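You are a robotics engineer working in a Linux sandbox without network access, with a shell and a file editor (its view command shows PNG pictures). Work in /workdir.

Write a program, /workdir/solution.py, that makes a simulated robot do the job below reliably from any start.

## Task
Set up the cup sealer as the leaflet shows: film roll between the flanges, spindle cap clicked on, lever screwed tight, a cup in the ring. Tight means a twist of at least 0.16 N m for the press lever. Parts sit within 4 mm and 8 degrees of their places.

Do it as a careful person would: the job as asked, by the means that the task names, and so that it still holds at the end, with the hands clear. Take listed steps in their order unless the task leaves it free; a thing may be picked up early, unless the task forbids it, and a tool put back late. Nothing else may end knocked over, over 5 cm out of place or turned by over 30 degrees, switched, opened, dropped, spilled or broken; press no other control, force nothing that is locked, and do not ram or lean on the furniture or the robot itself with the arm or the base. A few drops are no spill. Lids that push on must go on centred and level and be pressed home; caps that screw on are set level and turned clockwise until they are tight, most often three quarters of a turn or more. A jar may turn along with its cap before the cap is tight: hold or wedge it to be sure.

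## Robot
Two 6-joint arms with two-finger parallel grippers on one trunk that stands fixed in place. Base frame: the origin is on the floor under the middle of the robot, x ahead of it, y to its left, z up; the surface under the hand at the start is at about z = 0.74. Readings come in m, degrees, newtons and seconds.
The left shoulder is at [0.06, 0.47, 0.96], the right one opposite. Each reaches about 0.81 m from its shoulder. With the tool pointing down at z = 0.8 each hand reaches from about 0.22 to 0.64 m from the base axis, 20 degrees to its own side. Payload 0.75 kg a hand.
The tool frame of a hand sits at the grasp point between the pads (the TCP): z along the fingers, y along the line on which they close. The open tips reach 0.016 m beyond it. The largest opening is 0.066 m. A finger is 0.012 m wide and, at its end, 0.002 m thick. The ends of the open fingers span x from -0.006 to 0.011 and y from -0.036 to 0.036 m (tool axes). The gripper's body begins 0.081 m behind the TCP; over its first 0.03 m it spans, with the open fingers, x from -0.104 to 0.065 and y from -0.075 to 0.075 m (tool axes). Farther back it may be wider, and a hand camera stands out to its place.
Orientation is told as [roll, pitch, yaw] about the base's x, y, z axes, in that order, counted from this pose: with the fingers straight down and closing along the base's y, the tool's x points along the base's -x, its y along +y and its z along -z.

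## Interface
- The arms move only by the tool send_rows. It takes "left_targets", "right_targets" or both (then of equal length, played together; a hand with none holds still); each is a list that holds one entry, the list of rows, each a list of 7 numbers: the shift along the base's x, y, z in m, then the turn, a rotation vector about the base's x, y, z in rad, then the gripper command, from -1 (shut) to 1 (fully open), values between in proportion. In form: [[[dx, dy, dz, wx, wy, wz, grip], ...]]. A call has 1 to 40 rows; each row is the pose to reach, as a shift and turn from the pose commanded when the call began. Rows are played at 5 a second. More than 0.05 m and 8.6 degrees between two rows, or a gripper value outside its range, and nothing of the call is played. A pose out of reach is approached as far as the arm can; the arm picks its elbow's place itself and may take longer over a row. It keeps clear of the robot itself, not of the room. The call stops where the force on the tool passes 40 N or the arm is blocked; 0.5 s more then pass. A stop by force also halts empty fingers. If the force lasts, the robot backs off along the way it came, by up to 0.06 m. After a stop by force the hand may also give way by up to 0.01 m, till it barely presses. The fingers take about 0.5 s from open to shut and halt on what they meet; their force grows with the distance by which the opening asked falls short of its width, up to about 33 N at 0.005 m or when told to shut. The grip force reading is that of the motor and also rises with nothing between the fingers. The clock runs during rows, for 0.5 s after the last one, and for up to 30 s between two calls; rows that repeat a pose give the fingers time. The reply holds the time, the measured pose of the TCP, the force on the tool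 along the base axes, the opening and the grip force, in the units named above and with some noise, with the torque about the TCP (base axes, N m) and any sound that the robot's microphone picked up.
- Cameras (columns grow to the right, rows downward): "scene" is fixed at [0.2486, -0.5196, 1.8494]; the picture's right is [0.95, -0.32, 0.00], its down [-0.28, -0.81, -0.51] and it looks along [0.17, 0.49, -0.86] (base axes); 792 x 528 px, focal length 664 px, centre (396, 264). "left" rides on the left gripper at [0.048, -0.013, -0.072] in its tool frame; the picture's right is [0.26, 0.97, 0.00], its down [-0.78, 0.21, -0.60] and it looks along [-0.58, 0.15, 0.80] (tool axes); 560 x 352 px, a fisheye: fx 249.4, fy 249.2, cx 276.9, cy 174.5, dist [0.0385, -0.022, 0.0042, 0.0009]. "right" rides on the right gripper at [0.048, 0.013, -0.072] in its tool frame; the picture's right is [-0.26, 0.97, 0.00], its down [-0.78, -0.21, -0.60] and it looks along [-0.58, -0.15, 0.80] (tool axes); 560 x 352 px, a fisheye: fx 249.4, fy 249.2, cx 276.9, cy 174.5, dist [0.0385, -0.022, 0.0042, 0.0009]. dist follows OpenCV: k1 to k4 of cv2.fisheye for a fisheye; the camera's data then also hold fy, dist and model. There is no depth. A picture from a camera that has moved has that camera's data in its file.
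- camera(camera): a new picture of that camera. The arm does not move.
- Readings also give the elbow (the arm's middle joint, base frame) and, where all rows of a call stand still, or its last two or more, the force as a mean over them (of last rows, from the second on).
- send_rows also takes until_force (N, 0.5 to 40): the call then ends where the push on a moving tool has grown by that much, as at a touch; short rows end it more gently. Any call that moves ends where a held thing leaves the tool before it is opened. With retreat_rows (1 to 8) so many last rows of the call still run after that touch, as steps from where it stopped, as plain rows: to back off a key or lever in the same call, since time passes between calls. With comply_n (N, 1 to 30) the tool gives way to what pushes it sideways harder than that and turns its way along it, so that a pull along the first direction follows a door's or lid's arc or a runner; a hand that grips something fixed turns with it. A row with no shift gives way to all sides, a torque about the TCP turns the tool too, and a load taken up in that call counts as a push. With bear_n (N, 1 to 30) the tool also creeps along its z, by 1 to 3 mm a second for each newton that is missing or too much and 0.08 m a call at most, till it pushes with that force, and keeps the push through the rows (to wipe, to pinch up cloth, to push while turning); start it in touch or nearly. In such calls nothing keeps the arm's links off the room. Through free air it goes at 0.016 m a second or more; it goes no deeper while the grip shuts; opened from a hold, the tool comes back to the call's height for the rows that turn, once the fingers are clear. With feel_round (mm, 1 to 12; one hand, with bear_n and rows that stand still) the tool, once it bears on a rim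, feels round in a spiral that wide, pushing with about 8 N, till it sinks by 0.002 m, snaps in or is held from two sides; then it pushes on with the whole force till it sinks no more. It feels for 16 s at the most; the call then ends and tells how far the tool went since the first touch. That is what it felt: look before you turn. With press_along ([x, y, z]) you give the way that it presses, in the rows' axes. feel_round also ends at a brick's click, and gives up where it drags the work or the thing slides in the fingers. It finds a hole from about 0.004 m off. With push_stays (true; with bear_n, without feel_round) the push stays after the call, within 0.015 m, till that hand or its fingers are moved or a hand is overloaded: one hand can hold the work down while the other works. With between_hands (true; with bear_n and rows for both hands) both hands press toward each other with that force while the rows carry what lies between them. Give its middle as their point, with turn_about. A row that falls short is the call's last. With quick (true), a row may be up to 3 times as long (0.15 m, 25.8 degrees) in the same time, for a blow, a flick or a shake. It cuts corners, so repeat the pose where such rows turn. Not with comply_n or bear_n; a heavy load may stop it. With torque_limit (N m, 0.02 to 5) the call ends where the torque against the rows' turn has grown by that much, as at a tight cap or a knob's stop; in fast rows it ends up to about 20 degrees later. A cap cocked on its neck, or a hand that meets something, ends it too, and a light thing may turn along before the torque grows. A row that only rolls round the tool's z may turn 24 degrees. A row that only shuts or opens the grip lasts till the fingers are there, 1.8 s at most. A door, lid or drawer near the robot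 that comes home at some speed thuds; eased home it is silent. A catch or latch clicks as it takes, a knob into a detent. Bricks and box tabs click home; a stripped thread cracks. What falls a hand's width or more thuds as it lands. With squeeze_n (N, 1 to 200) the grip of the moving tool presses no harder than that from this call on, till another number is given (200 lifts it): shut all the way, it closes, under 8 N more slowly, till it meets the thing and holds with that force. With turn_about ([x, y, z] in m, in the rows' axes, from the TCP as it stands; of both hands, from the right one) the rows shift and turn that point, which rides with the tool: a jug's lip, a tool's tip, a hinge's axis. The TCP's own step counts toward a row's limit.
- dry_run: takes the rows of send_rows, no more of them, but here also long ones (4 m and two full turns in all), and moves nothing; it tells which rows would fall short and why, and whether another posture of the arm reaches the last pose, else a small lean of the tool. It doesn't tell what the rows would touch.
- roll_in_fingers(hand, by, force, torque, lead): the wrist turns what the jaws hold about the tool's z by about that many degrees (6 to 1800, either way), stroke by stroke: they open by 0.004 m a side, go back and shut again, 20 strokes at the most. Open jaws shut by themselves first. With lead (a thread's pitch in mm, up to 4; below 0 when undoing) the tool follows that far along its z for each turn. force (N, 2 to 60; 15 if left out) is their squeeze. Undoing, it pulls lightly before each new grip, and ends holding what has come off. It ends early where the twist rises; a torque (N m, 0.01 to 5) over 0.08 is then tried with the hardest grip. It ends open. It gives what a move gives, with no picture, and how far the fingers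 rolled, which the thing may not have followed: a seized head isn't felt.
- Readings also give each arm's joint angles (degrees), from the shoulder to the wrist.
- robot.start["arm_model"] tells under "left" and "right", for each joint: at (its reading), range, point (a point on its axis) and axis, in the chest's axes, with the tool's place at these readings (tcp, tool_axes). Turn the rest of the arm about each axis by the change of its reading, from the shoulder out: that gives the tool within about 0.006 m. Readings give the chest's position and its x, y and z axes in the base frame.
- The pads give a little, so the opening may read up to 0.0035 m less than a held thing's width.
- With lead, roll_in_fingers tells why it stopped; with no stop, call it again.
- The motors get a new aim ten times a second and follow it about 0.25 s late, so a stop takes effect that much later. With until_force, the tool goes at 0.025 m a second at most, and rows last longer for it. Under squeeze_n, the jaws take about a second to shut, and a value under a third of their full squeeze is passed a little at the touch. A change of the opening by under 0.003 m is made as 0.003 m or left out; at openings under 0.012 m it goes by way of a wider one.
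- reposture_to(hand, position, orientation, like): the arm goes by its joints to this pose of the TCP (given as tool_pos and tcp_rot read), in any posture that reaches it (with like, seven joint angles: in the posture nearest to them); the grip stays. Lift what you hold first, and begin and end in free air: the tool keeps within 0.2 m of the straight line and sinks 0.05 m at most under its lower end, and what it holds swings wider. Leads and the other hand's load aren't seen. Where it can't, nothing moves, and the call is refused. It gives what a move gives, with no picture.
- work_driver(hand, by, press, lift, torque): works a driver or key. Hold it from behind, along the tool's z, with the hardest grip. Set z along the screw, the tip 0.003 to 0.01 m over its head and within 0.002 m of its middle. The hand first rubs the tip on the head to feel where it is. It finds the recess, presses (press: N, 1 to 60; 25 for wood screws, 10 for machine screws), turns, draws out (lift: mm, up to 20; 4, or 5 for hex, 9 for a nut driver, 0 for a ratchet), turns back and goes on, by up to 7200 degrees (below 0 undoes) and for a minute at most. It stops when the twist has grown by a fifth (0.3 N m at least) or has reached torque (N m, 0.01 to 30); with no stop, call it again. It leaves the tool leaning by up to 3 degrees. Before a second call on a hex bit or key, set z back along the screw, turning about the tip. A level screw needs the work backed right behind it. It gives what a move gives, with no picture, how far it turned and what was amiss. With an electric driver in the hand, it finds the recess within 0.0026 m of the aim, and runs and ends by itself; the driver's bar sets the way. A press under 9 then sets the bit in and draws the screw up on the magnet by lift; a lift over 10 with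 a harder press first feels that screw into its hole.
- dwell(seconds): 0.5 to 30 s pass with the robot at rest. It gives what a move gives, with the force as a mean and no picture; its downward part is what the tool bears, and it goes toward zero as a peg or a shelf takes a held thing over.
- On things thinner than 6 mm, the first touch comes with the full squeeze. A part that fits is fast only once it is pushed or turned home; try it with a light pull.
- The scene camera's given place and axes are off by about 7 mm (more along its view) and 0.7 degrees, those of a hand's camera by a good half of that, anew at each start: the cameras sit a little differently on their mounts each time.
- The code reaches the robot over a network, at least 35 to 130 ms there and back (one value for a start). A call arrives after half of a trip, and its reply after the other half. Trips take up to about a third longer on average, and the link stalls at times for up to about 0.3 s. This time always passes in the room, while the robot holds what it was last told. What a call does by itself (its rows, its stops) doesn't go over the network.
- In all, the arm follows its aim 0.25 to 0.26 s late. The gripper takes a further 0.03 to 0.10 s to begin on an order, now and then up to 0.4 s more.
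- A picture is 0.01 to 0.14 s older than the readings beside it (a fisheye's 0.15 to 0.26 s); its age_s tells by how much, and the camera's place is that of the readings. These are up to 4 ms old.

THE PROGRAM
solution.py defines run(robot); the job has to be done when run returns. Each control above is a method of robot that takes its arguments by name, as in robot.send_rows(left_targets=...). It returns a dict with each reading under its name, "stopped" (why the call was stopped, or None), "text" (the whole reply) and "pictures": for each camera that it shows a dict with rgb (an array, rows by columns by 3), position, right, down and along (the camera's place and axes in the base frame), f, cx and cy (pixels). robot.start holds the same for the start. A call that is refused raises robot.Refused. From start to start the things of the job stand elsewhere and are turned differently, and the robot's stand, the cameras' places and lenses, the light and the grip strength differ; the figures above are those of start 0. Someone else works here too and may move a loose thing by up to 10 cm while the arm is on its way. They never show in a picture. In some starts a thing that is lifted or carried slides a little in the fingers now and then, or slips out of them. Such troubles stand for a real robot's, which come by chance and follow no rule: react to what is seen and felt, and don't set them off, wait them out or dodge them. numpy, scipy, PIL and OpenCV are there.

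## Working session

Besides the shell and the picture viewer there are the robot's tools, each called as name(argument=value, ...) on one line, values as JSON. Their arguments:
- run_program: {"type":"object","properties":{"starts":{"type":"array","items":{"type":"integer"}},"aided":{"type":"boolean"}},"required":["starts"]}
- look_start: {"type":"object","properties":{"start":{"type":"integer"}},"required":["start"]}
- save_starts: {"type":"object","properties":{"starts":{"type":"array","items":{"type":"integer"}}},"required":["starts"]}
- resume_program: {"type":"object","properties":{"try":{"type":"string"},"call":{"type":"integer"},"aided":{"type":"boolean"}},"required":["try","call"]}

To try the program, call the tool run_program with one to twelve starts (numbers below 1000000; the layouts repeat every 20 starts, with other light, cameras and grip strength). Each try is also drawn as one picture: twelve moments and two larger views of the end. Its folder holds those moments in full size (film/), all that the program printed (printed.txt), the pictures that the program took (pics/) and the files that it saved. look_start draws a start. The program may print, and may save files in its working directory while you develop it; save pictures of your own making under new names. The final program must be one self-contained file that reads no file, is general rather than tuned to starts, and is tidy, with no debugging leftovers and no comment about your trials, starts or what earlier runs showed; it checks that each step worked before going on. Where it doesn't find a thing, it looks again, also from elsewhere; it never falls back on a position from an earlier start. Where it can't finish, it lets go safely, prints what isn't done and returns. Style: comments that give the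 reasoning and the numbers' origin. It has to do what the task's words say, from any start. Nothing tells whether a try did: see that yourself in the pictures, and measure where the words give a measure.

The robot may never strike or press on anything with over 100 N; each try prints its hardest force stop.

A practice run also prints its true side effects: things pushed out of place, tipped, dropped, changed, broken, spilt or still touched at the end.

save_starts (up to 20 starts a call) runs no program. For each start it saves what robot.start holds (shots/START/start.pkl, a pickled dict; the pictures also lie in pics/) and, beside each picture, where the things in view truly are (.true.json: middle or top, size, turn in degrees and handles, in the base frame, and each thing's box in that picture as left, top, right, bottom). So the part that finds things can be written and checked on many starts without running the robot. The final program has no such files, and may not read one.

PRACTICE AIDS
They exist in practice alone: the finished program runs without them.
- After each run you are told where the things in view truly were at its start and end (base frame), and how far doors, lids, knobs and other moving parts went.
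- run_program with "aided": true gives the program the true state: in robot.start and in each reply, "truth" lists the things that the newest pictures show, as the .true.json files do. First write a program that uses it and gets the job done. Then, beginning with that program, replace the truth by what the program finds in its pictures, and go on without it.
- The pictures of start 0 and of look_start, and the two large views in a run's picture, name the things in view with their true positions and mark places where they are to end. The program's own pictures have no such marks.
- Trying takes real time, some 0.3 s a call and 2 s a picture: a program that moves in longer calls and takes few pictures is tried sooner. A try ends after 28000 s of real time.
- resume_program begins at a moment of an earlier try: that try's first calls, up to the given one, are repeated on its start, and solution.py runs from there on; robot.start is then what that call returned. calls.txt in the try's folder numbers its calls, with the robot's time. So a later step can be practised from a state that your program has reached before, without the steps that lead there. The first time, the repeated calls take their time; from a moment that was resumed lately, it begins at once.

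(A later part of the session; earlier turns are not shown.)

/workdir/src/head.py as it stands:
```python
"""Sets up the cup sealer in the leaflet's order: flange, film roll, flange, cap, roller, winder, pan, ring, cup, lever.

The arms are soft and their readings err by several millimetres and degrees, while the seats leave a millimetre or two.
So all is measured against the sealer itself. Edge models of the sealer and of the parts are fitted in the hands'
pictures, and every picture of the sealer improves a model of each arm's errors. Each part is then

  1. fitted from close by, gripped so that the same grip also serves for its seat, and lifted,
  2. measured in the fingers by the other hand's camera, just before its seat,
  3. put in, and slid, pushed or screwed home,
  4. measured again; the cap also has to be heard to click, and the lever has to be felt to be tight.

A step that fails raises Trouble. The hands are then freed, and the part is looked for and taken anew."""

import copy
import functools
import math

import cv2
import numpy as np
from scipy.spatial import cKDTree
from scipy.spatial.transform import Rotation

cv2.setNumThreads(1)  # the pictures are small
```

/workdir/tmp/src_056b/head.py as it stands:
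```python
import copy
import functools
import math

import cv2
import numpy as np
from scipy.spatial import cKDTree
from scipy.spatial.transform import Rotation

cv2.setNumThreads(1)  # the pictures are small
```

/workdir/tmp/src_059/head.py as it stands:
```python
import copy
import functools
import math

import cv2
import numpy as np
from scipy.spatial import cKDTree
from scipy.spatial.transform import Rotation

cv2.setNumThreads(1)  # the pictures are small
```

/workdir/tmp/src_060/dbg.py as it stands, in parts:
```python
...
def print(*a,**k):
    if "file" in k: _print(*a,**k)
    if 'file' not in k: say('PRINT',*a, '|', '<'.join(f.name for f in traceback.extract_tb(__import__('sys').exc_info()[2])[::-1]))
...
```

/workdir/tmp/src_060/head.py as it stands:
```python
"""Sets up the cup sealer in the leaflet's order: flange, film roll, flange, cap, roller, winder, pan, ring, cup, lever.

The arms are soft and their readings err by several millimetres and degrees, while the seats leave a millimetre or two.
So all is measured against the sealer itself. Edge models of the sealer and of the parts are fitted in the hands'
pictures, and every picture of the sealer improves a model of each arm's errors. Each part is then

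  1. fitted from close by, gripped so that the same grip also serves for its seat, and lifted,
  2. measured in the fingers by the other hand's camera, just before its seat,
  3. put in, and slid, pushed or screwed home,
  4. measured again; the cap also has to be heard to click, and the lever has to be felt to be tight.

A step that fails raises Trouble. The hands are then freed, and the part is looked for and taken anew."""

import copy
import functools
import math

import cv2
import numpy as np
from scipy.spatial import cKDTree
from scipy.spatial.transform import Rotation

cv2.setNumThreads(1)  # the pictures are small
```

View /workdir/runs/060_start409/film.png

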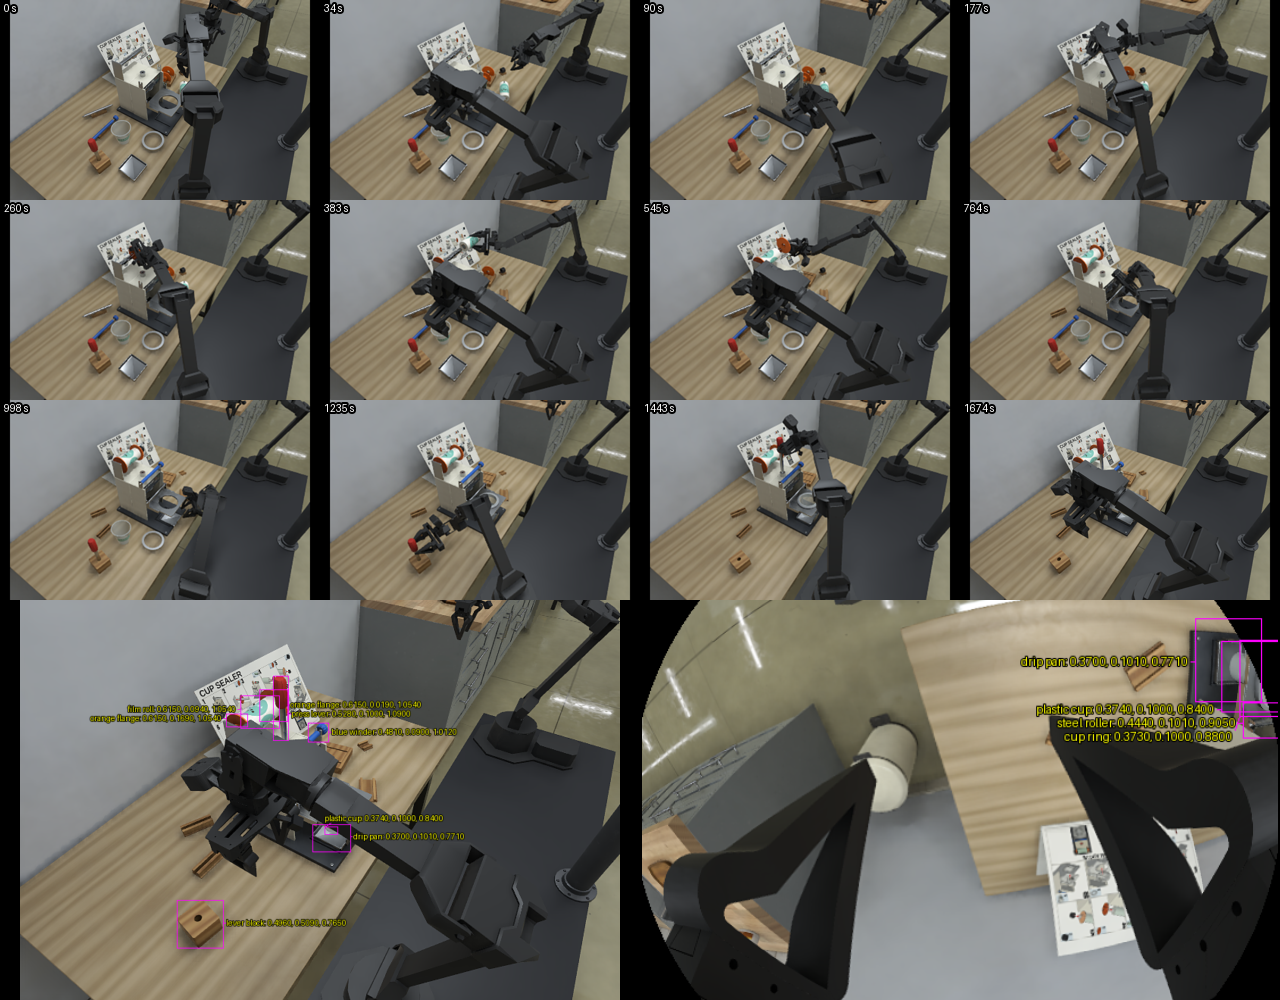

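```bash
cd /workdir && ls runs/060_start409/pics/*.png | tail -12 | tr '\n' ' '; python3 - <<'E'
from PIL import Image
import glob
fs=sorted(glob.glob('/workdir/runs/060_start409/pics/*.png'))[-6:]
ims=[Image.open(f).convert('RGB').rotate(180).resize((672,422)) for f in fs]
M=Image.new('RGB',(672*3,422*2))
for i,im in enumerate(ims): M.paste(im,(672*(i%3),422*(i//3)))
M.save('/workdir/tmp/v.png')
E
```

```text
runs/060_start409/pics/453_left.png runs/060_start409/pics/456_left.png runs/060_start409/pics/461_left.png runs/060_start409/pics/464_left.png runs/060_start409/pics/466_right.png runs/060_start409/pics/468_right.png runs/060_start409/pics/477_left.png runs/060_start409/pics/480_left.png runs/060_start409/pics/482_left.png runs/060_start409/pics/485_left.png runs/060_start409/pics/630_left.png runs/060_start409/pics/632_left.png 
```

View /workdir/tmp/v.png

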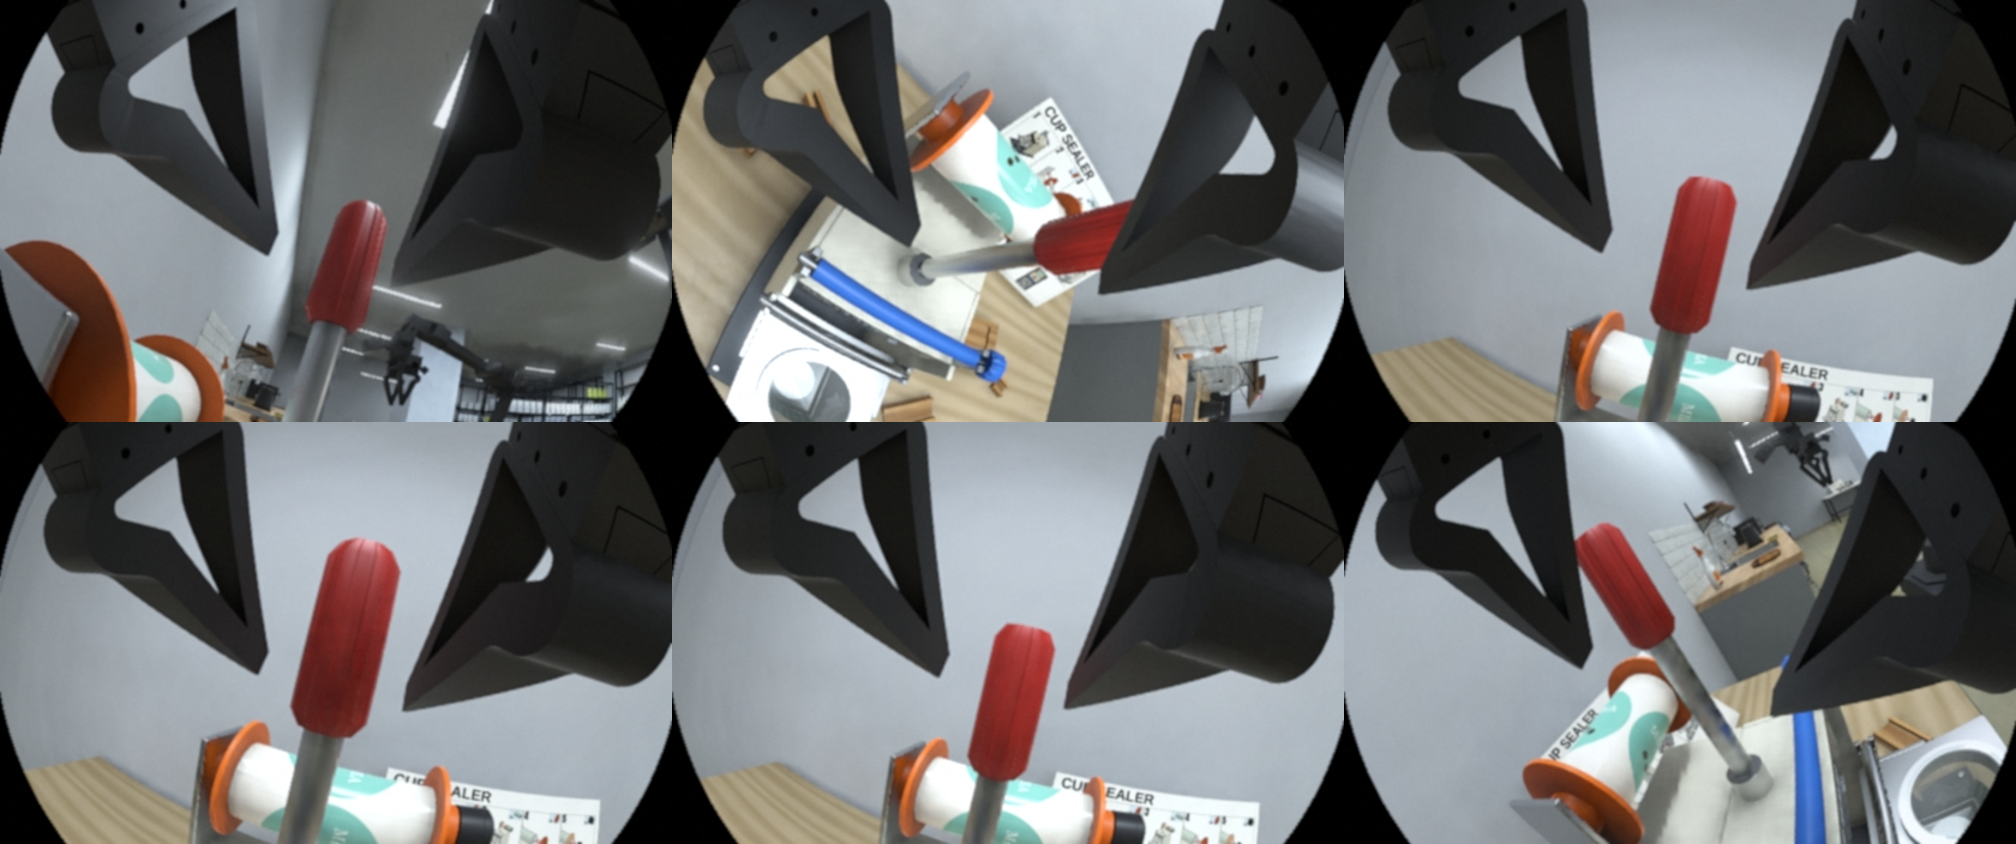

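```bash
cd /workdir && for d in runs/0{4[0-9],5[0-46-9],60}_start*; do if [ -f $d/log.txt ]; then grep -h "PRINT [^d]" $d/log.txt | sed 's/^ *[0-9.]* PRINT //' | sed "s|^|$(basename $d) |"; else grep -v "^done" $d/printed.txt | sed "s|^|$(basename $d) |"; fi; done > tmp/inc.txt; for r in 04{0..9} 05{0..9} 060; do n=$(ls -d runs/${r}_start* 2>/dev/null | wc -l); echo -n "$r:$n "; done; echo; grep "held thing left" tmp/inc.txt | sed 's/the left arm was stopped: //; s/the right arm was stopped: //; s/: the held thing left the tool; the commanded pose is now the measured one//' | cut -c1-170; echo; grep -E "not stayed|sticks|doesn't go" tmp/inc.txt | cut -c1-120
```

```text
040:8 041:0 042:0 043:10 044:1 045:10 046:1 047:1 048:1 049:1 050:1 051:1 052:10 053:8 054:10 055:1 056:10 057:6 058:1 059:12 060:12 
052_start80 roller: stopped in row 9 (left hand) | send<follow<trace<line<g<pick<bring<install
054_start202 film roll: stopped in row 13 (right hand)
054_start204 lever: stopped in row 6 (left hand)
054_start209 film roll: stopped in row 8 (right hand)
056_start310 inner flange: stopped in row 8 (right hand) | send<follow<trace<line<g<pick<bring<install
060_start400 ring: stopped in row 5 (left hand)
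060_start405 ring: stopped in row 5 (left hand)

040_start40 winder: the winder has not stayed in its place | finish<install
054_start201 winder: the winder has not stayed in its place
059_start313 winder: the winder has not stayed in its place | finish<install
060_start410 winder: the winder has not stayed in its place
```

```bash
cd /workdir && for s in 400 405 410; do echo $s $(ls runs/060_start$s/pics/*.png | xargs -n1 basename | sed 's/.png//; s/_left/l/; s/_right/r/; s/_scene/s/' | tail -75 | tr '\n' ' '); done; cat tmp/pm.py
```

```text
400 275l 279l 281l 284r 287r 296l 298l 302l 305l 307l 311l 313l 321l 325l 327l 331l 339l 341r 343r 357l 359l 364r 373r 376r 380l 382l 384l 390l 394l 396l 398l 400l 403l 404l 406l 408r 410r 413l 415l 417l 419l 421l 426l 428l 430r 433r 443l 445l 448l 450l 452l 454l 456l 458l 462l 464l 468l 471l 473r 475r 484l 487l 489l 492l 494l 498l 502l 505r 507r 516l 518l 521l 523l 656l 658l
405 285l 288l 291l 296l 300l 302r 304r 315l 318l 320l 322l 324l 329l 331l 333r 335r 344l 346l 348l 351l 353l 357l 361l 363r 366r 380l 382l 386l 396l 399l 401l 404l 406l 412l 414l 416l 419l 421l 423r 425r 426r 428r 430l 432l 435l 438l 441l 446l 449l 451r 453r 463l 466l 468l 470l 472l 476l 479l 482r 484r 493l 495l 498l 501l 503l 508l 511l 513r 515r 525l 527l 530l 533l 735l 737l
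410 238l 250r 253r 257l 259l 261l 266l 270l 272r 274r 284l 286l 289l 292l 294l 300l 302l 304r 306r 315l 317l 320r 322r 326l 328l 330l 334l 336l 338r 340r 349l 351l 353l 355l 358l 365l 368l 370r 372r 389l 391l 396r 405r 407r 411l 413l 415l 419l 422l 425r 428r 437l 439l 441l 445l 447l 451l 454l 456r 458r 468l 470l 473l 475l 477l 481l 483l 485r 487r 498l 500l 502l 504l 660l 662l
import sys
from PIL import Image, ImageDraw
d, cols, sc = sys.argv[1], int(sys.argv[2]), float(sys.argv[3])
import glob, os
fs = sorted(glob.glob('/workdir/runs/%s/pics/*.png' % d))
sel = []
for a in sys.argv[4:]:
    if ':' in a:
        lo, hi = map(int, a.split(':'))
        sel += [f for f in fs if lo <= int(os.path.basename(f).split('_')[0]) <= hi]
    else:
        sel += [f for f in fs if int(os.path.basename(f).split('_')[0]) == int(a)]
w, h = int(560 * sc), int(352 * sc)
rows = (len(sel) + cols - 1) // cols
im = Image.new('RGB', (w * cols, h * rows))
for k, f in enumerate(sel):
    p = Image.open(f).convert('RGB').resize((w, h))
    ImageDraw.Draw(p).text((3, 3), os.path.basename(f), fill=(255, 255, 0))
    im.paste(p, (w * (k % cols), h * (k // cols)))
im.save('/workdir/tmp/v.png')
print(len(sel))
```

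```bash
cd /workdir && python3 tmp/pm.py 060_start400 4 0.7 396:413 && cp tmp/v.png tmp/v1.png && python3 tmp/pm.py 060_start405 4 0.7 416:430 && cp tmp/v.png tmp/v2.png && python3 tmp/pm.py 060_start410 4 0.7 304:322 && python3 - <<'E'
from PIL import Image
a=[Image.open('/workdir/tmp/%s.png'%n) for n in ('v1','v2','v')]
M=Image.new('RGB',(a[0].width,sum(i.height for i in a))); y=0
for i in a: M.paste(i,(0,y)); y+=i.height
M.save('/workdir/tmp/v.png'); print(M.size)
E
```

```text
9
8
6
(1568, 1722)
```

View /workdir/tmp/v.png

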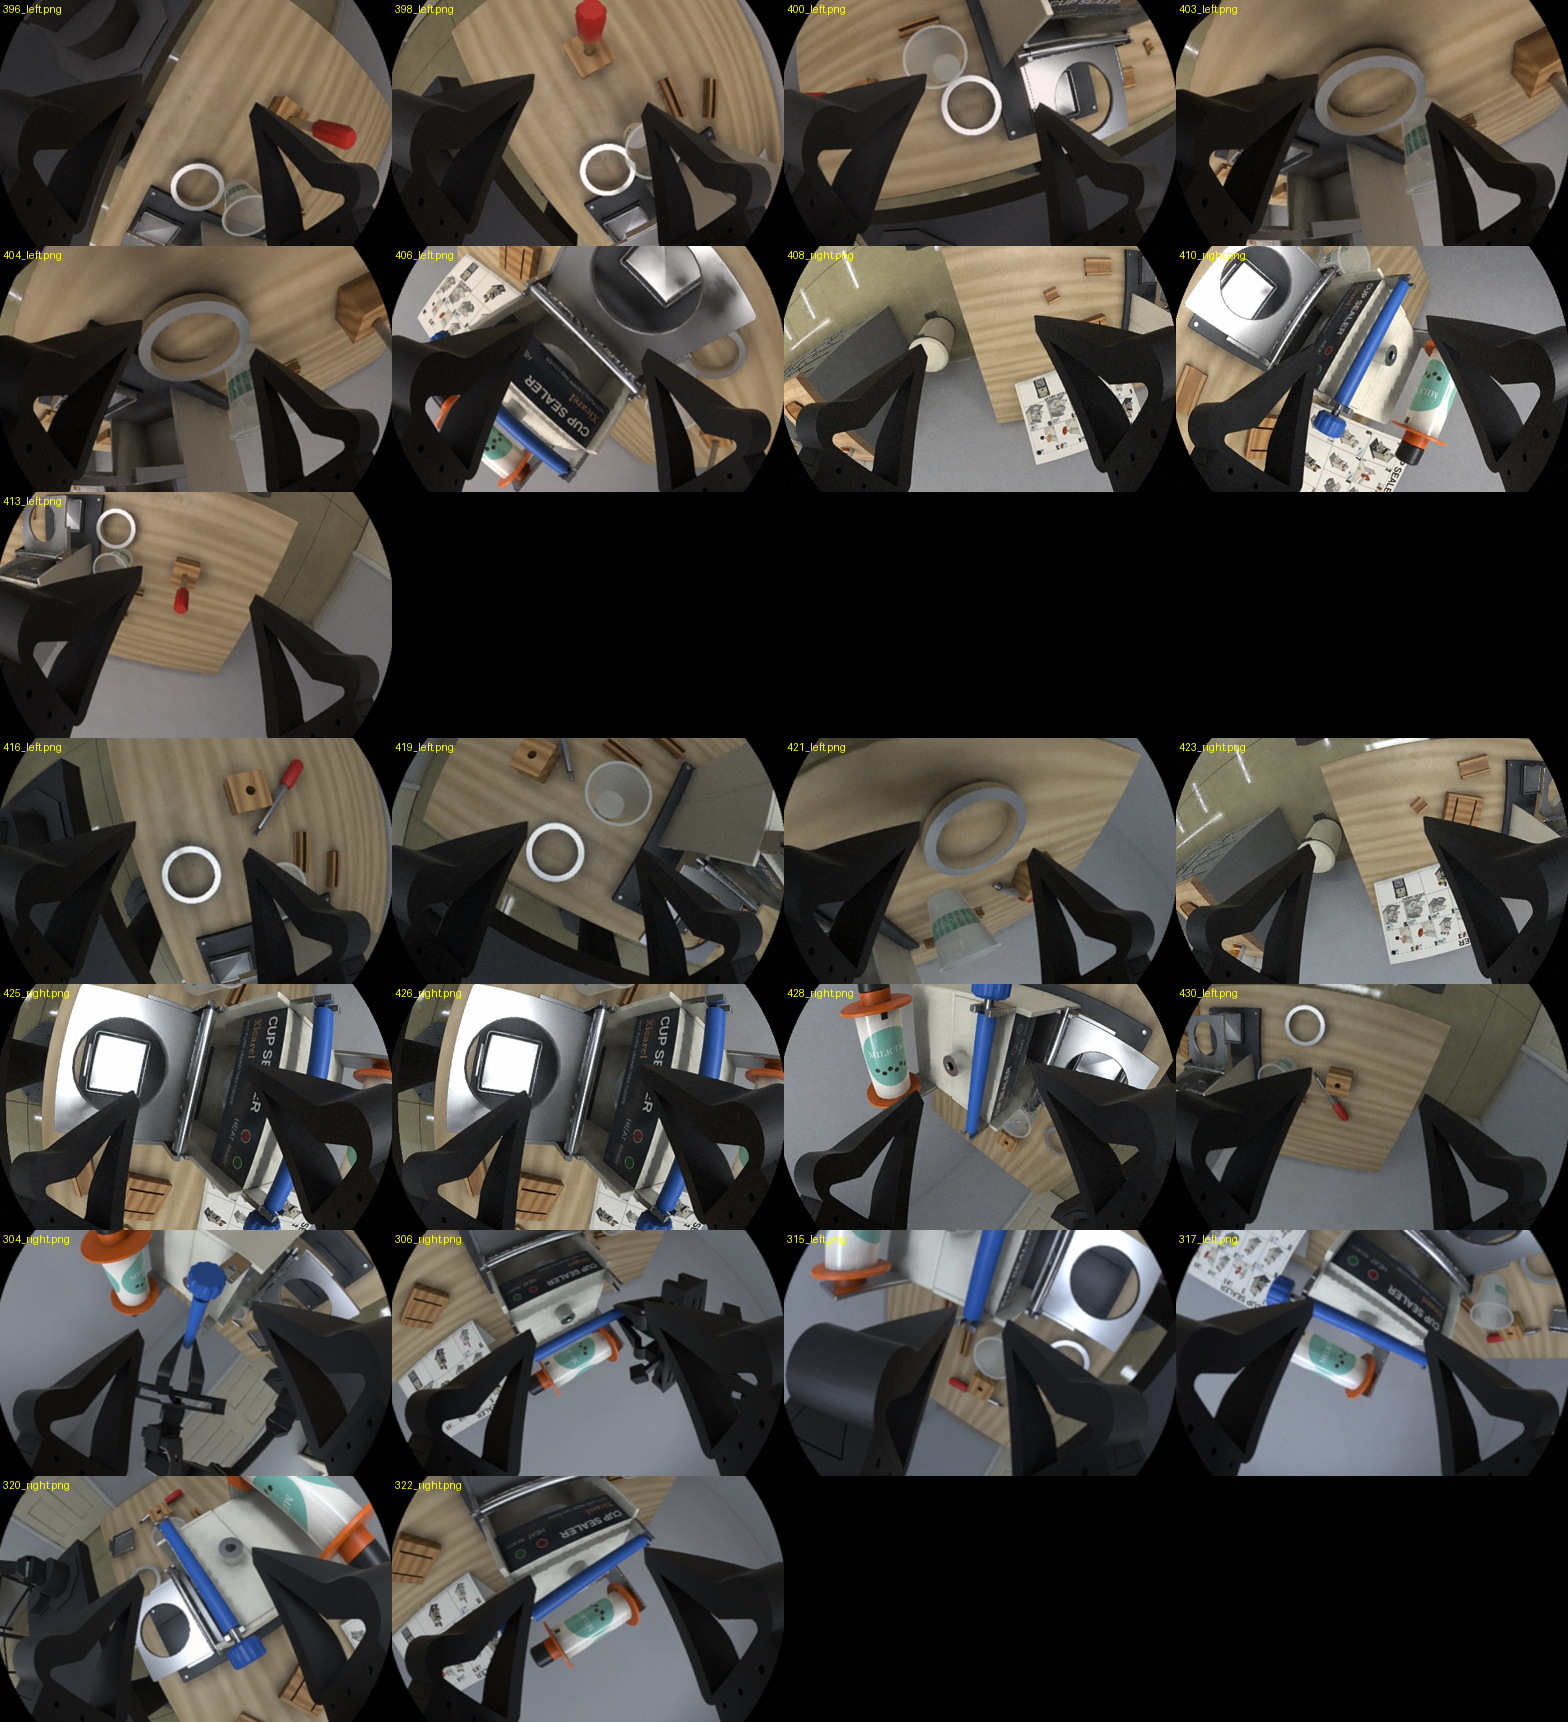

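```bash
cd /workdir && cmp solution.py tmp/solution_060.py && echo same && wc -l solution.py && python3 -m py_compile solution.py && grep -n "open(\|pickle\|np.load\|imwrite\|truth" solution.py | head
```

```text
same
2729 solution.py
1494:        self.open = [self._open(view) for view in views]
1497:    def _open(view):
```

run_program(starts=[412,413,414,415,416,417,418,419], aided=false)

```text
start 412: the program ran to its end; ended at 1772 s after 631 calls; force stops 1, the hardest at 40 N; side effects: none; picture: runs/061_start412/film.png
truly, at the start (base frame, m): orange flange middle [0.52, -0.159, 0.788], turned 85.0 degrees; orange flange middle [0.512, -0.241, 0.788], turned 85.0 degrees; film roll middle [0.355, -0.176, 0.776], turned 155.0 degrees; steel roller middle [0.651, 0.313, 0.766], turned 99.0 degrees; blue winder middle [0.59, 0.336, 0.766], turned 85.0 degrees; drip pan middle [0.339, 0.517, 0.756], turned -103.0 degrees; cup ring middle [0.331, 0.348, 0.75], turned -161.0 degrees; plastic cup middle [0.48, 0.325, 0.792], turned -90.0 degrees; spindle cap middle [0.357, -0.311, 0.768], turned -61.0 degrees; press lever middle [0.504, 0.569, 0.753], turned -37.0 degrees; roll rest middle [0.355, -0.176, 0.746], turned -115.0 degrees
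truly, at the end (base frame, m): orange flange middle [0.615, 0.169, 1.054], turned 180.0 degrees; orange flange middle [0.615, 0.018, 1.054], turned -1.0 degrees; film roll middle [0.615, 0.094, 1.054], turned 0.0 degrees; steel roller middle [0.445, 0.101, 0.905], turned 0.0 degrees; blue winder middle [0.48, 0.091, 1.012], turned 0.0 degrees; drip pan middle [0.37, 0.1, 0.771], turned -89.0 degrees; cup ring middle [0.372, 0.099, 0.88], turned 15.0 degrees; plastic cup middle [0.372, 0.1, 0.84], turned -168.0 degrees; spindle cap middle [0.615, -0.006, 1.055], turned 0.0 degrees; press lever middle [0.528, 0.1, 1.09], turned -160.0 degrees; lever block middle [0.49, 0.48, 0.765], turned -90.0 degrees; cap rest middle [0.356, -0.312, 0.746], turned -61.0 degrees
done: inner flange
done: film roll
done: outer flange
done: cap
done: roller
done: winder
done: pan
done: ring
cup: the left arm was stopped: stopped in row 20 (left hand): the held thing left the tool; the commanded pose is now the measured one
done: cup
done: lever

start 413: the program ran to its end; ended at 1673 s after 579 calls; force stops 2, the hardest at 40 N; side effects: none; picture: runs/061_start413/film.png
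truly, at the start (base frame, m): orange flange middle [0.507, -0.138, 0.788], turned 85.0 degrees; orange flange middle [0.5, -0.22, 0.788], turned 85.0 degrees; film roll middle [0.368, -0.099, 0.776], turned 170.0 degrees; steel roller middle [0.68, 0.241, 0.766], turned 104.0 degrees; blue winder middle [0.603, 0.33, 0.766], turned 83.0 degrees; drip pan middle [0.357, 0.526, 0.756], turned 4.0 degrees; cup ring middle [0.333, 0.293, 0.75], turned -89.0 degrees; plastic cup middle [0.476, 0.304, 0.792], turned -82.0 degrees; spindle cap middle [0.566, -0.29, 0.768], turned -93.0 degrees; press lever middle [0.571, 0.596, 0.753], turned 145.0 degrees; roll rest middle [0.368, -0.099, 0.746], turned -101.0 degrees
truly, at the end (base frame, m): orange flange middle [0.615, 0.169, 1.054], turned -180.0 degrees; orange flange middle [0.615, 0.019, 1.054], turned 0.0 degrees; film roll middle [0.615, 0.094, 1.054], turned 0.0 degrees; steel roller middle [0.437, 0.101, 0.895], turned 19.0 degrees; blue winder middle [0.48, 0.092, 1.012], turned 0.0 degrees; drip pan middle [0.37, 0.101, 0.771], turned -90.0 degrees; cup ring middle [0.372, 0.101, 0.88], turned 80.0 degrees; plastic cup middle [0.372, 0.101, 0.84], turned 13.0 degrees; spindle cap middle [0.615, -0.006, 1.055], turned 0.0 degrees; press lever middle [0.528, 0.1, 1.09], turned -160.0 degrees; lever block middle [0.49, 0.48, 0.765], turned -90.0 degrees
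inner flange: the right arm was stopped: stopped in row 7 (right hand): the force on the tool passed its limit at 40 N (the readings are from after the stop); the commanded pose is now the measured one
done: inner flange
done: film roll
done: outer flange
done: cap
done: roller
done: winder
done: pan
done: ring
done: cup
done: lever

start 414: the program ran to its end; ended at 1775 s after 644 calls; force stops 1, the hardest at 40 N; side effects: none; picture: runs/061_start414/film.png
truly, at the start (base frame, m): orange flange middle [0.501, -0.072, 0.788], turned 88.0 degrees; orange flange middle [0.498, -0.154, 0.788], turned 88.0 degrees; film roll middle [0.38, -0.151, 0.776], turned -177.0 degrees; steel roller middle [0.72, 0.277, 0.766], turned 155.0 degrees; blue winder middle [0.578, 0.335, 0.766], turned 79.0 degrees; drip pan middle [0.423, 0.508, 0.756], turned -67.0 degrees; cup ring middle [0.326, 0.301, 0.75], turned 39.0 degrees; plastic cup middle [0.48, 0.32, 0.792], turned -90.0 degrees; spindle cap middle [0.355, -0.277, 0.768], turned -124.0 degrees; press lever middle [0.553, 0.51, 0.844], turned -88.0 degrees; roll rest middle [0.38, -0.151, 0.746], turned -88.0 degrees; cap rest middle [0.355, -0.276, 0.746], turned -124.0 degrees; flange rest middle [0.5, -0.113, 0.753], turned -92.0 degrees
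truly, at the end (base frame, m): orange flange middle [0.615, 0.169, 1.054], turned -180.0 degrees; orange flange middle [0.615, 0.018, 1.054], turned 1.0 degrees; film roll middle [0.615, 0.094, 1.054], turned 0.0 degrees; steel roller middle [0.445, 0.1, 0.905], turned 0.0 degrees; blue winder middle [0.48, 0.091, 1.012], turned 0.0 degrees; drip pan middle [0.37, 0.101, 0.771], turned -90.0 degrees; cup ring middle [0.372, 0.1, 0.88], turned 147.0 degrees; plastic cup middle [0.372, 0.101, 0.84], turned 26.0 degrees; spindle cap middle [0.615, -0.006, 1.055], turned 0.0 degrees; press lever middle [0.528, 0.1, 1.09], turned 141.0 degrees
done: inner flange
done: film roll
done: outer flange
cap: the right arm was stopped: stopped in row 2 (right hand): the force on the tool passed its limit at 40 N (the readings are from after the stop); the commanded pose is now the measured one
done: cap
done: roller
done: winder
done: pan
done: ring
done: cup
done: lever

start 415: the program ran to its end; ended at 1721 s after 611 calls; force stops 0; side effects: none; picture: runs/061_start415/film.png
truly, at the start (base frame, m): orange flange middle [0.471, -0.062, 0.788], turned 82.0 degrees; orange flange middle [0.46, -0.144, 0.788], turned 82.0 degrees; film roll middle [0.327, -0.187, 0.776], turned 150.0 degrees; steel roller middle [0.697, 0.339, 0.766], turned 133.0 degrees; blue winder middle [0.593, 0.33, 0.766], turned 94.0 degrees; drip pan middle [0.364, 0.457, 0.756], turned 79.0 degrees; cup ring middle [0.354, 0.282, 0.75], turned -86.0 degrees; plastic cup middle [0.5, 0.328, 0.792], turned -87.0 degrees; spindle cap middle [0.515, -0.284, 0.768], turned -83.0 degrees; press lever middle [0.49, 0.604, 0.753], turned -161.0 degrees; roll rest middle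 [0.327, -0.187, 0.746], turned -121.0 degrees; flange rest middle [0.466, -0.103, 0.753], turned -98.0 degrees
truly, at the end (base frame, m): orange flange middle [0.615, 0.169, 1.054], turned -180.0 degrees; orange flange middle [0.615, 0.019, 1.054], turned 0.0 degrees; film roll middle [0.615, 0.094, 1.054], turned 0.0 degrees; steel roller middle [0.444, 0.1, 0.905], turned 0.0 degrees; blue winder middle [0.481, 0.09, 1.012], turned 0.0 degrees; drip pan middle [0.37, 0.101, 0.771], turned -90.0 degrees; cup ring middle [0.372, 0.1, 0.88], turned -97.0 degrees; plastic cup middle [0.373, 0.099, 0.84], turned -171.0 degrees; spindle cap middle [0.615, -0.006, 1.055], turned 0.0 degrees; press lever middle [0.528, 0.1, 1.09], turned -163.0 degrees; lever block middle [0.49, 0.48, 0.765], turned -90.0 degrees
done: inner flange
done: film roll
done: outer flange
done: cap
done: roller
done: winder
done: pan
ring: the ring is not where it was
done: ring
done: cup
done: lever

start 416: the program ran to its end; ended at 1799 s after 626 calls; force stops 0; side effects: none; picture: runs/061_start416/film.png
truly, at the start (base frame, m): orange flange middle [0.495, -0.098, 0.788], turned 50.0 degrees; orange flange middle [0.442, -0.161, 0.788], turned 50.0 degrees; film roll middle [0.31, -0.153, 0.776], turned -165.0 degrees; steel roller middle [0.688, 0.307, 0.766], turned 135.0 degrees; blue winder middle [0.577, 0.318, 0.766], turned 96.0 degrees; drip pan middle [0.353, 0.561, 0.756], turned -164.0 degrees; cup ring middle [0.338, 0.29, 0.75], turned -70.0 degrees; plastic cup middle [0.477, 0.339, 0.792], turned 176.0 degrees; spindle cap middle [0.349, -0.334, 0.768], turned -106.0 degrees; press lever middle [0.579, 0.546, 0.753], turned 176.0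 degrees; roll rest middle [0.31, -0.153, 0.746], turned -75.0 degrees; flange rest middle [0.469, -0.129, 0.753], turned -130.0 degrees
truly, at the end (base frame, m): orange flange middle [0.615, 0.169, 1.054], turned -180.0 degrees; orange flange middle [0.615, 0.018, 1.054], turned -1.0 degrees; film roll middle [0.615, 0.094, 1.054], turned 0.0 degrees; steel roller middle [0.444, 0.101, 0.905], turned 0.0 degrees; blue winder middle [0.48, 0.091, 1.012], turned 0.0 degrees; drip pan middle [0.37, 0.101, 0.771], turned -90.0 degrees; cup ring middle [0.371, 0.101, 0.88], turned -68.0 degrees; plastic cup middle [0.371, 0.1, 0.84], turned 58.0 degrees; spindle cap middle [0.615, -0.006, 1.055], turned 0.0 degrees; press lever middle [0.528, 0.1, 1.09], turned -160.0 degrees; cap rest middle [0.348, -0.333, 0.746], turned -106.0 degrees; lever block middle [0.49, 0.48, 0.765], turned -90.0 degrees
done: inner flange
done: film roll
done: outer flange
done: cap
done: roller
done: winder
done: pan
done: ring
done: cup
done: lever

start 417: the program ran to its end; ended at 1561 s after 550 calls; force stops 1, the hardest at 40 N; side effects: none; picture: runs/061_start417/film.png
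truly, at the start (base frame, m): orange flange middle [0.472, -0.062, 0.788], turned 113.0 degrees; orange flange middle [0.504, -0.138, 0.788], turned 113.0 degrees; film roll middle [0.344, -0.104, 0.776], turned -162.0 degrees; steel roller middle [0.666, 0.325, 0.766], turned 87.0 degrees; blue winder middle [0.59, 0.32, 0.766], turned 83.0 degrees; drip pan middle [0.325, 0.501, 0.756], turned -12.0 degrees; cup ring middle [0.331, 0.27, 0.75], turned -83.0 degrees; plastic cup middle [0.472, 0.315, 0.792], turned -79.0 degrees; spindle cap middle [0.47, -0.329, 0.768], turned -108.0 degrees; press lever middle [0.507, 0.549, 0.753], turned -52.0 degrees; roll rest middle [0.344, -0.104, 0.746], turned -73.0 degrees; flange rest middle [0.488, -0.1, 0.753], turned -67.0 degrees
truly, at the end (base frame, m): orange flange middle [0.615, 0.169, 1.054], turned 180.0 degrees; orange flange middle [0.615, 0.018, 1.054], turned 1.0 degrees; film roll middle [0.615, 0.094, 1.054], turned 0.0 degrees; steel roller middle [0.445, 0.1, 0.905], turned 0.0 degrees; blue winder middle [0.481, 0.09, 1.012], turned 0.0 degrees; drip pan middle [0.37, 0.101, 0.771], turned -90.0 degrees; cup ring middle [0.372, 0.101, 0.88], turned -48.0 degrees; plastic cup middle [0.372, 0.101, 0.84], turned -104.0 degrees; spindle cap middle [0.615, -0.006, 1.055], turned 0.0 degrees; press lever middle [0.528, 0.1, 1.09], turned 148.0 degrees; lever block middle [0.49, 0.48, 0.765], turned -90.0 degrees
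done: inner flange
done: film roll
done: outer flange
done: cap
done: roller
done: winder
done: pan
done: ring
done: cup
done: lever

start 418: the program ran to its end; ended at 1728 s after 658 calls; force stops 0; side effects: none; picture: runs/061_start418/film.png
truly, at the start (base frame, m): orange flange middle [0.565, -0.204, 0.788], turned 91.0 degrees; orange flange middle [0.566, -0.286, 0.788], turned 91.0 degrees; film roll middle [0.42, -0.123, 0.776], turned -140.0 degrees; steel roller middle [0.681, 0.271, 0.766], turned 62.0 degrees; blue winder middle [0.598, 0.33, 0.766], turned 90.0 degrees; drip pan middle [0.338, 0.459, 0.756], turned 7.0 degrees; cup ring middle [0.333, 0.222, 0.75], turned -95.0 degrees; plastic cup middle [0.475, 0.228, 0.792], turned 163.0 degrees; spindle cap middle [0.434, -0.238, 0.768], turned -56.0 degrees; press lever middle [0.584, 0.547, 0.753], turned 138.0 degrees; roll rest middle [0.419, -0.123, 0.746], turned -51.0 degrees; cap rest middle [0.434, -0.237, 0.746], turned -56.0 degrees
truly, at the end (base frame, m): orange flange middle [0.615, 0.119, 1.054], turned 180.0 degrees; orange flange middle [0.615, -0.032, 1.054], turned 0.0 degrees; film roll middle [0.615, 0.044, 1.054], turned 0.0 degrees; steel roller middle [0.444, 0.051, 0.905], turned 0.0 degrees; blue winder middle [0.481, 0.042, 1.012], turned 0.0 degrees; drip pan middle [0.37, 0.051, 0.771], turned -90.0 degrees; cup ring middle [0.372, 0.05, 0.88], turned -1.0 degrees; plastic cup middle [0.372, 0.05, 0.84], turned -134.0 degrees; press lever middle [0.528, 0.05, 1.09], turned -171.0 degrees; lever block middle [0.49, 0.43, 0.765], turned -90.0 degrees
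done: inner flange
done: film roll
done: outer flange
done: cap
done: roller
done: winder
done: pan
done: ring
done: cup
done: lever

start 419: the program ran to its end; ended at 1771 s after 640 calls; force stops 1, the hardest at 40 N; side effects: none; picture: runs/061_start419/film.png
truly, at the start (base frame, m): orange flange middle [0.499, -0.147, 0.788], turned 125.0 degrees; orange flange middle [0.547, -0.214, 0.788], turned 125.0 degrees; film roll middle [0.332, -0.152, 0.776], turned -151.0 degrees; steel roller middle [0.648, 0.323, 0.766], turned 120.0 degrees; blue winder middle [0.573, 0.314, 0.766], turned 85.0 degrees; drip pan middle [0.332, 0.473, 0.756], turned 43.0 degrees; cup ring middle [0.331, 0.318, 0.75], turned -78.0 degrees; plastic cup middle [0.471, 0.282, 0.792], turned -94.0 degrees; spindle cap middle [0.411, -0.355, 0.768], turned -55.0 degrees; press lever middle [0.496, 0.42, 0.753], turned -60.0 degrees; roll rest middle [0.332, -0.152, 0.746], turned -62.0 degrees
truly, at the end (base frame, m): orange flange middle [0.615, 0.169, 1.054], turned 180.0 degrees; orange flange middle [0.615, 0.019, 1.054], turned 0.0 degrees; film roll middle [0.615, 0.094, 1.054], turned 0.0 degrees; steel roller middle [0.444, 0.101, 0.905], turned 0.0 degrees; blue winder middle [0.48, 0.09, 1.012], turned 0.0 degrees; drip pan middle [0.37, 0.101, 0.771], turned -90.0 degrees; cup ring middle [0.372, 0.101, 0.88], turned 150.0 degrees; plastic cup middle [0.372, 0.1, 0.84], turned -101.0 degrees; spindle cap middle [0.615, -0.006, 1.055], turned 0.0 degrees; press lever middle [0.528, 0.1, 1.09], turned 30.0 degrees; cap rest middle [0.411, -0.355, 0.746], turned -55.0 degrees; lever block middle [0.49, 0.48, 0.765], turned -90.0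 degrees
done: inner flange
done: film roll
done: outer flange
done: cap
done: roller
done: winder
done: pan
done: ring
done: cup
done: lever
```

View /workdir/runs/061_start413/film.png

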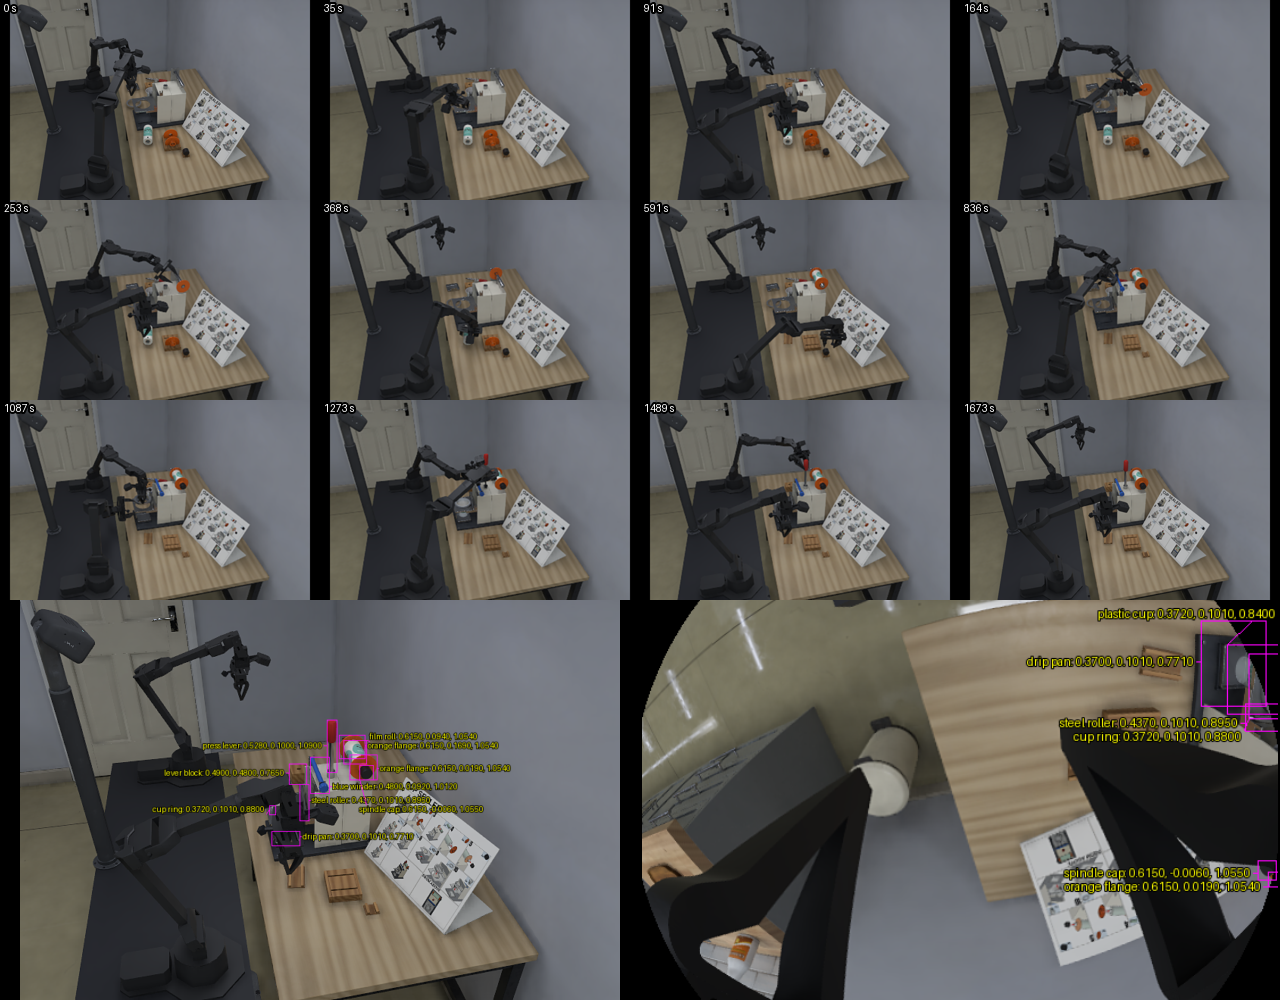

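```bash
cd /workdir && ls src && wc -l src/* && cat build.sh && ls runs/061_start413 && ls runs/061_start413/pics | wc -l && grep -n -i "stop" runs/061_start41[23479]/calls.txt | grep -i "40 N\|left the tool" | cut -c1-330
```

```text
a_geom.py
b_shape.py
base0.py
c_view.py
d_arm.py
dbg.py
drops.py
drops2.py
e_models.py
exp1.py
exp10.py
exp2.py
exp3.py
exp4.py
exp5.py
exp6.py
exp7.py
exp8.py
exp9.py
f_room.py
force.py
g_calibration.py
h_hand.py
head.py
i_scene.py
j_parts.py
k_kit.py
l_plan.py
m_bench.py
n_job.py
try1.py
try2.py
try3.py
   103 src/a_geom.py
   152 src/b_shape.py
    86 src/base0.py
   276 src/c_view.py
    81 src/d_arm.py
   162 src/dbg.py
    31 src/drops.py
    14 src/drops2.py
   147 src/e_models.py
    23 src/exp1.py
    12 src/exp10.py
    62 src/exp2.py
    33 src/exp3.py
    31 src/exp4.py
    62 src/exp5.py
    42 src/exp6.py
    46 src/exp7.py
    20 src/exp8.py
    13 src/exp9.py
   116 src/f_room.py
     1 src/force.py
    80 src/g_calibration.py
   326 src/h_hand.py
    25 src/head.py
    40 src/i_scene.py
   223 src/j_parts.py
   180 src/k_kit.py
   237 src/l_plan.py
   228 src/m_bench.py
   515 src/n_job.py
     9 src/try1.py
    14 src/try2.py
    16 src/try3.py
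  3406 total
#!/bin/bash
# build.sh [extra files]: solution.py = modules + extras
cd /workdir; cat src/head.py src/[a-z]_*.py "$@" > solution.py; python3 -m py_compile solution.py
calls.txt
film
film.png
pics
printed.txt
solution.py
270
```

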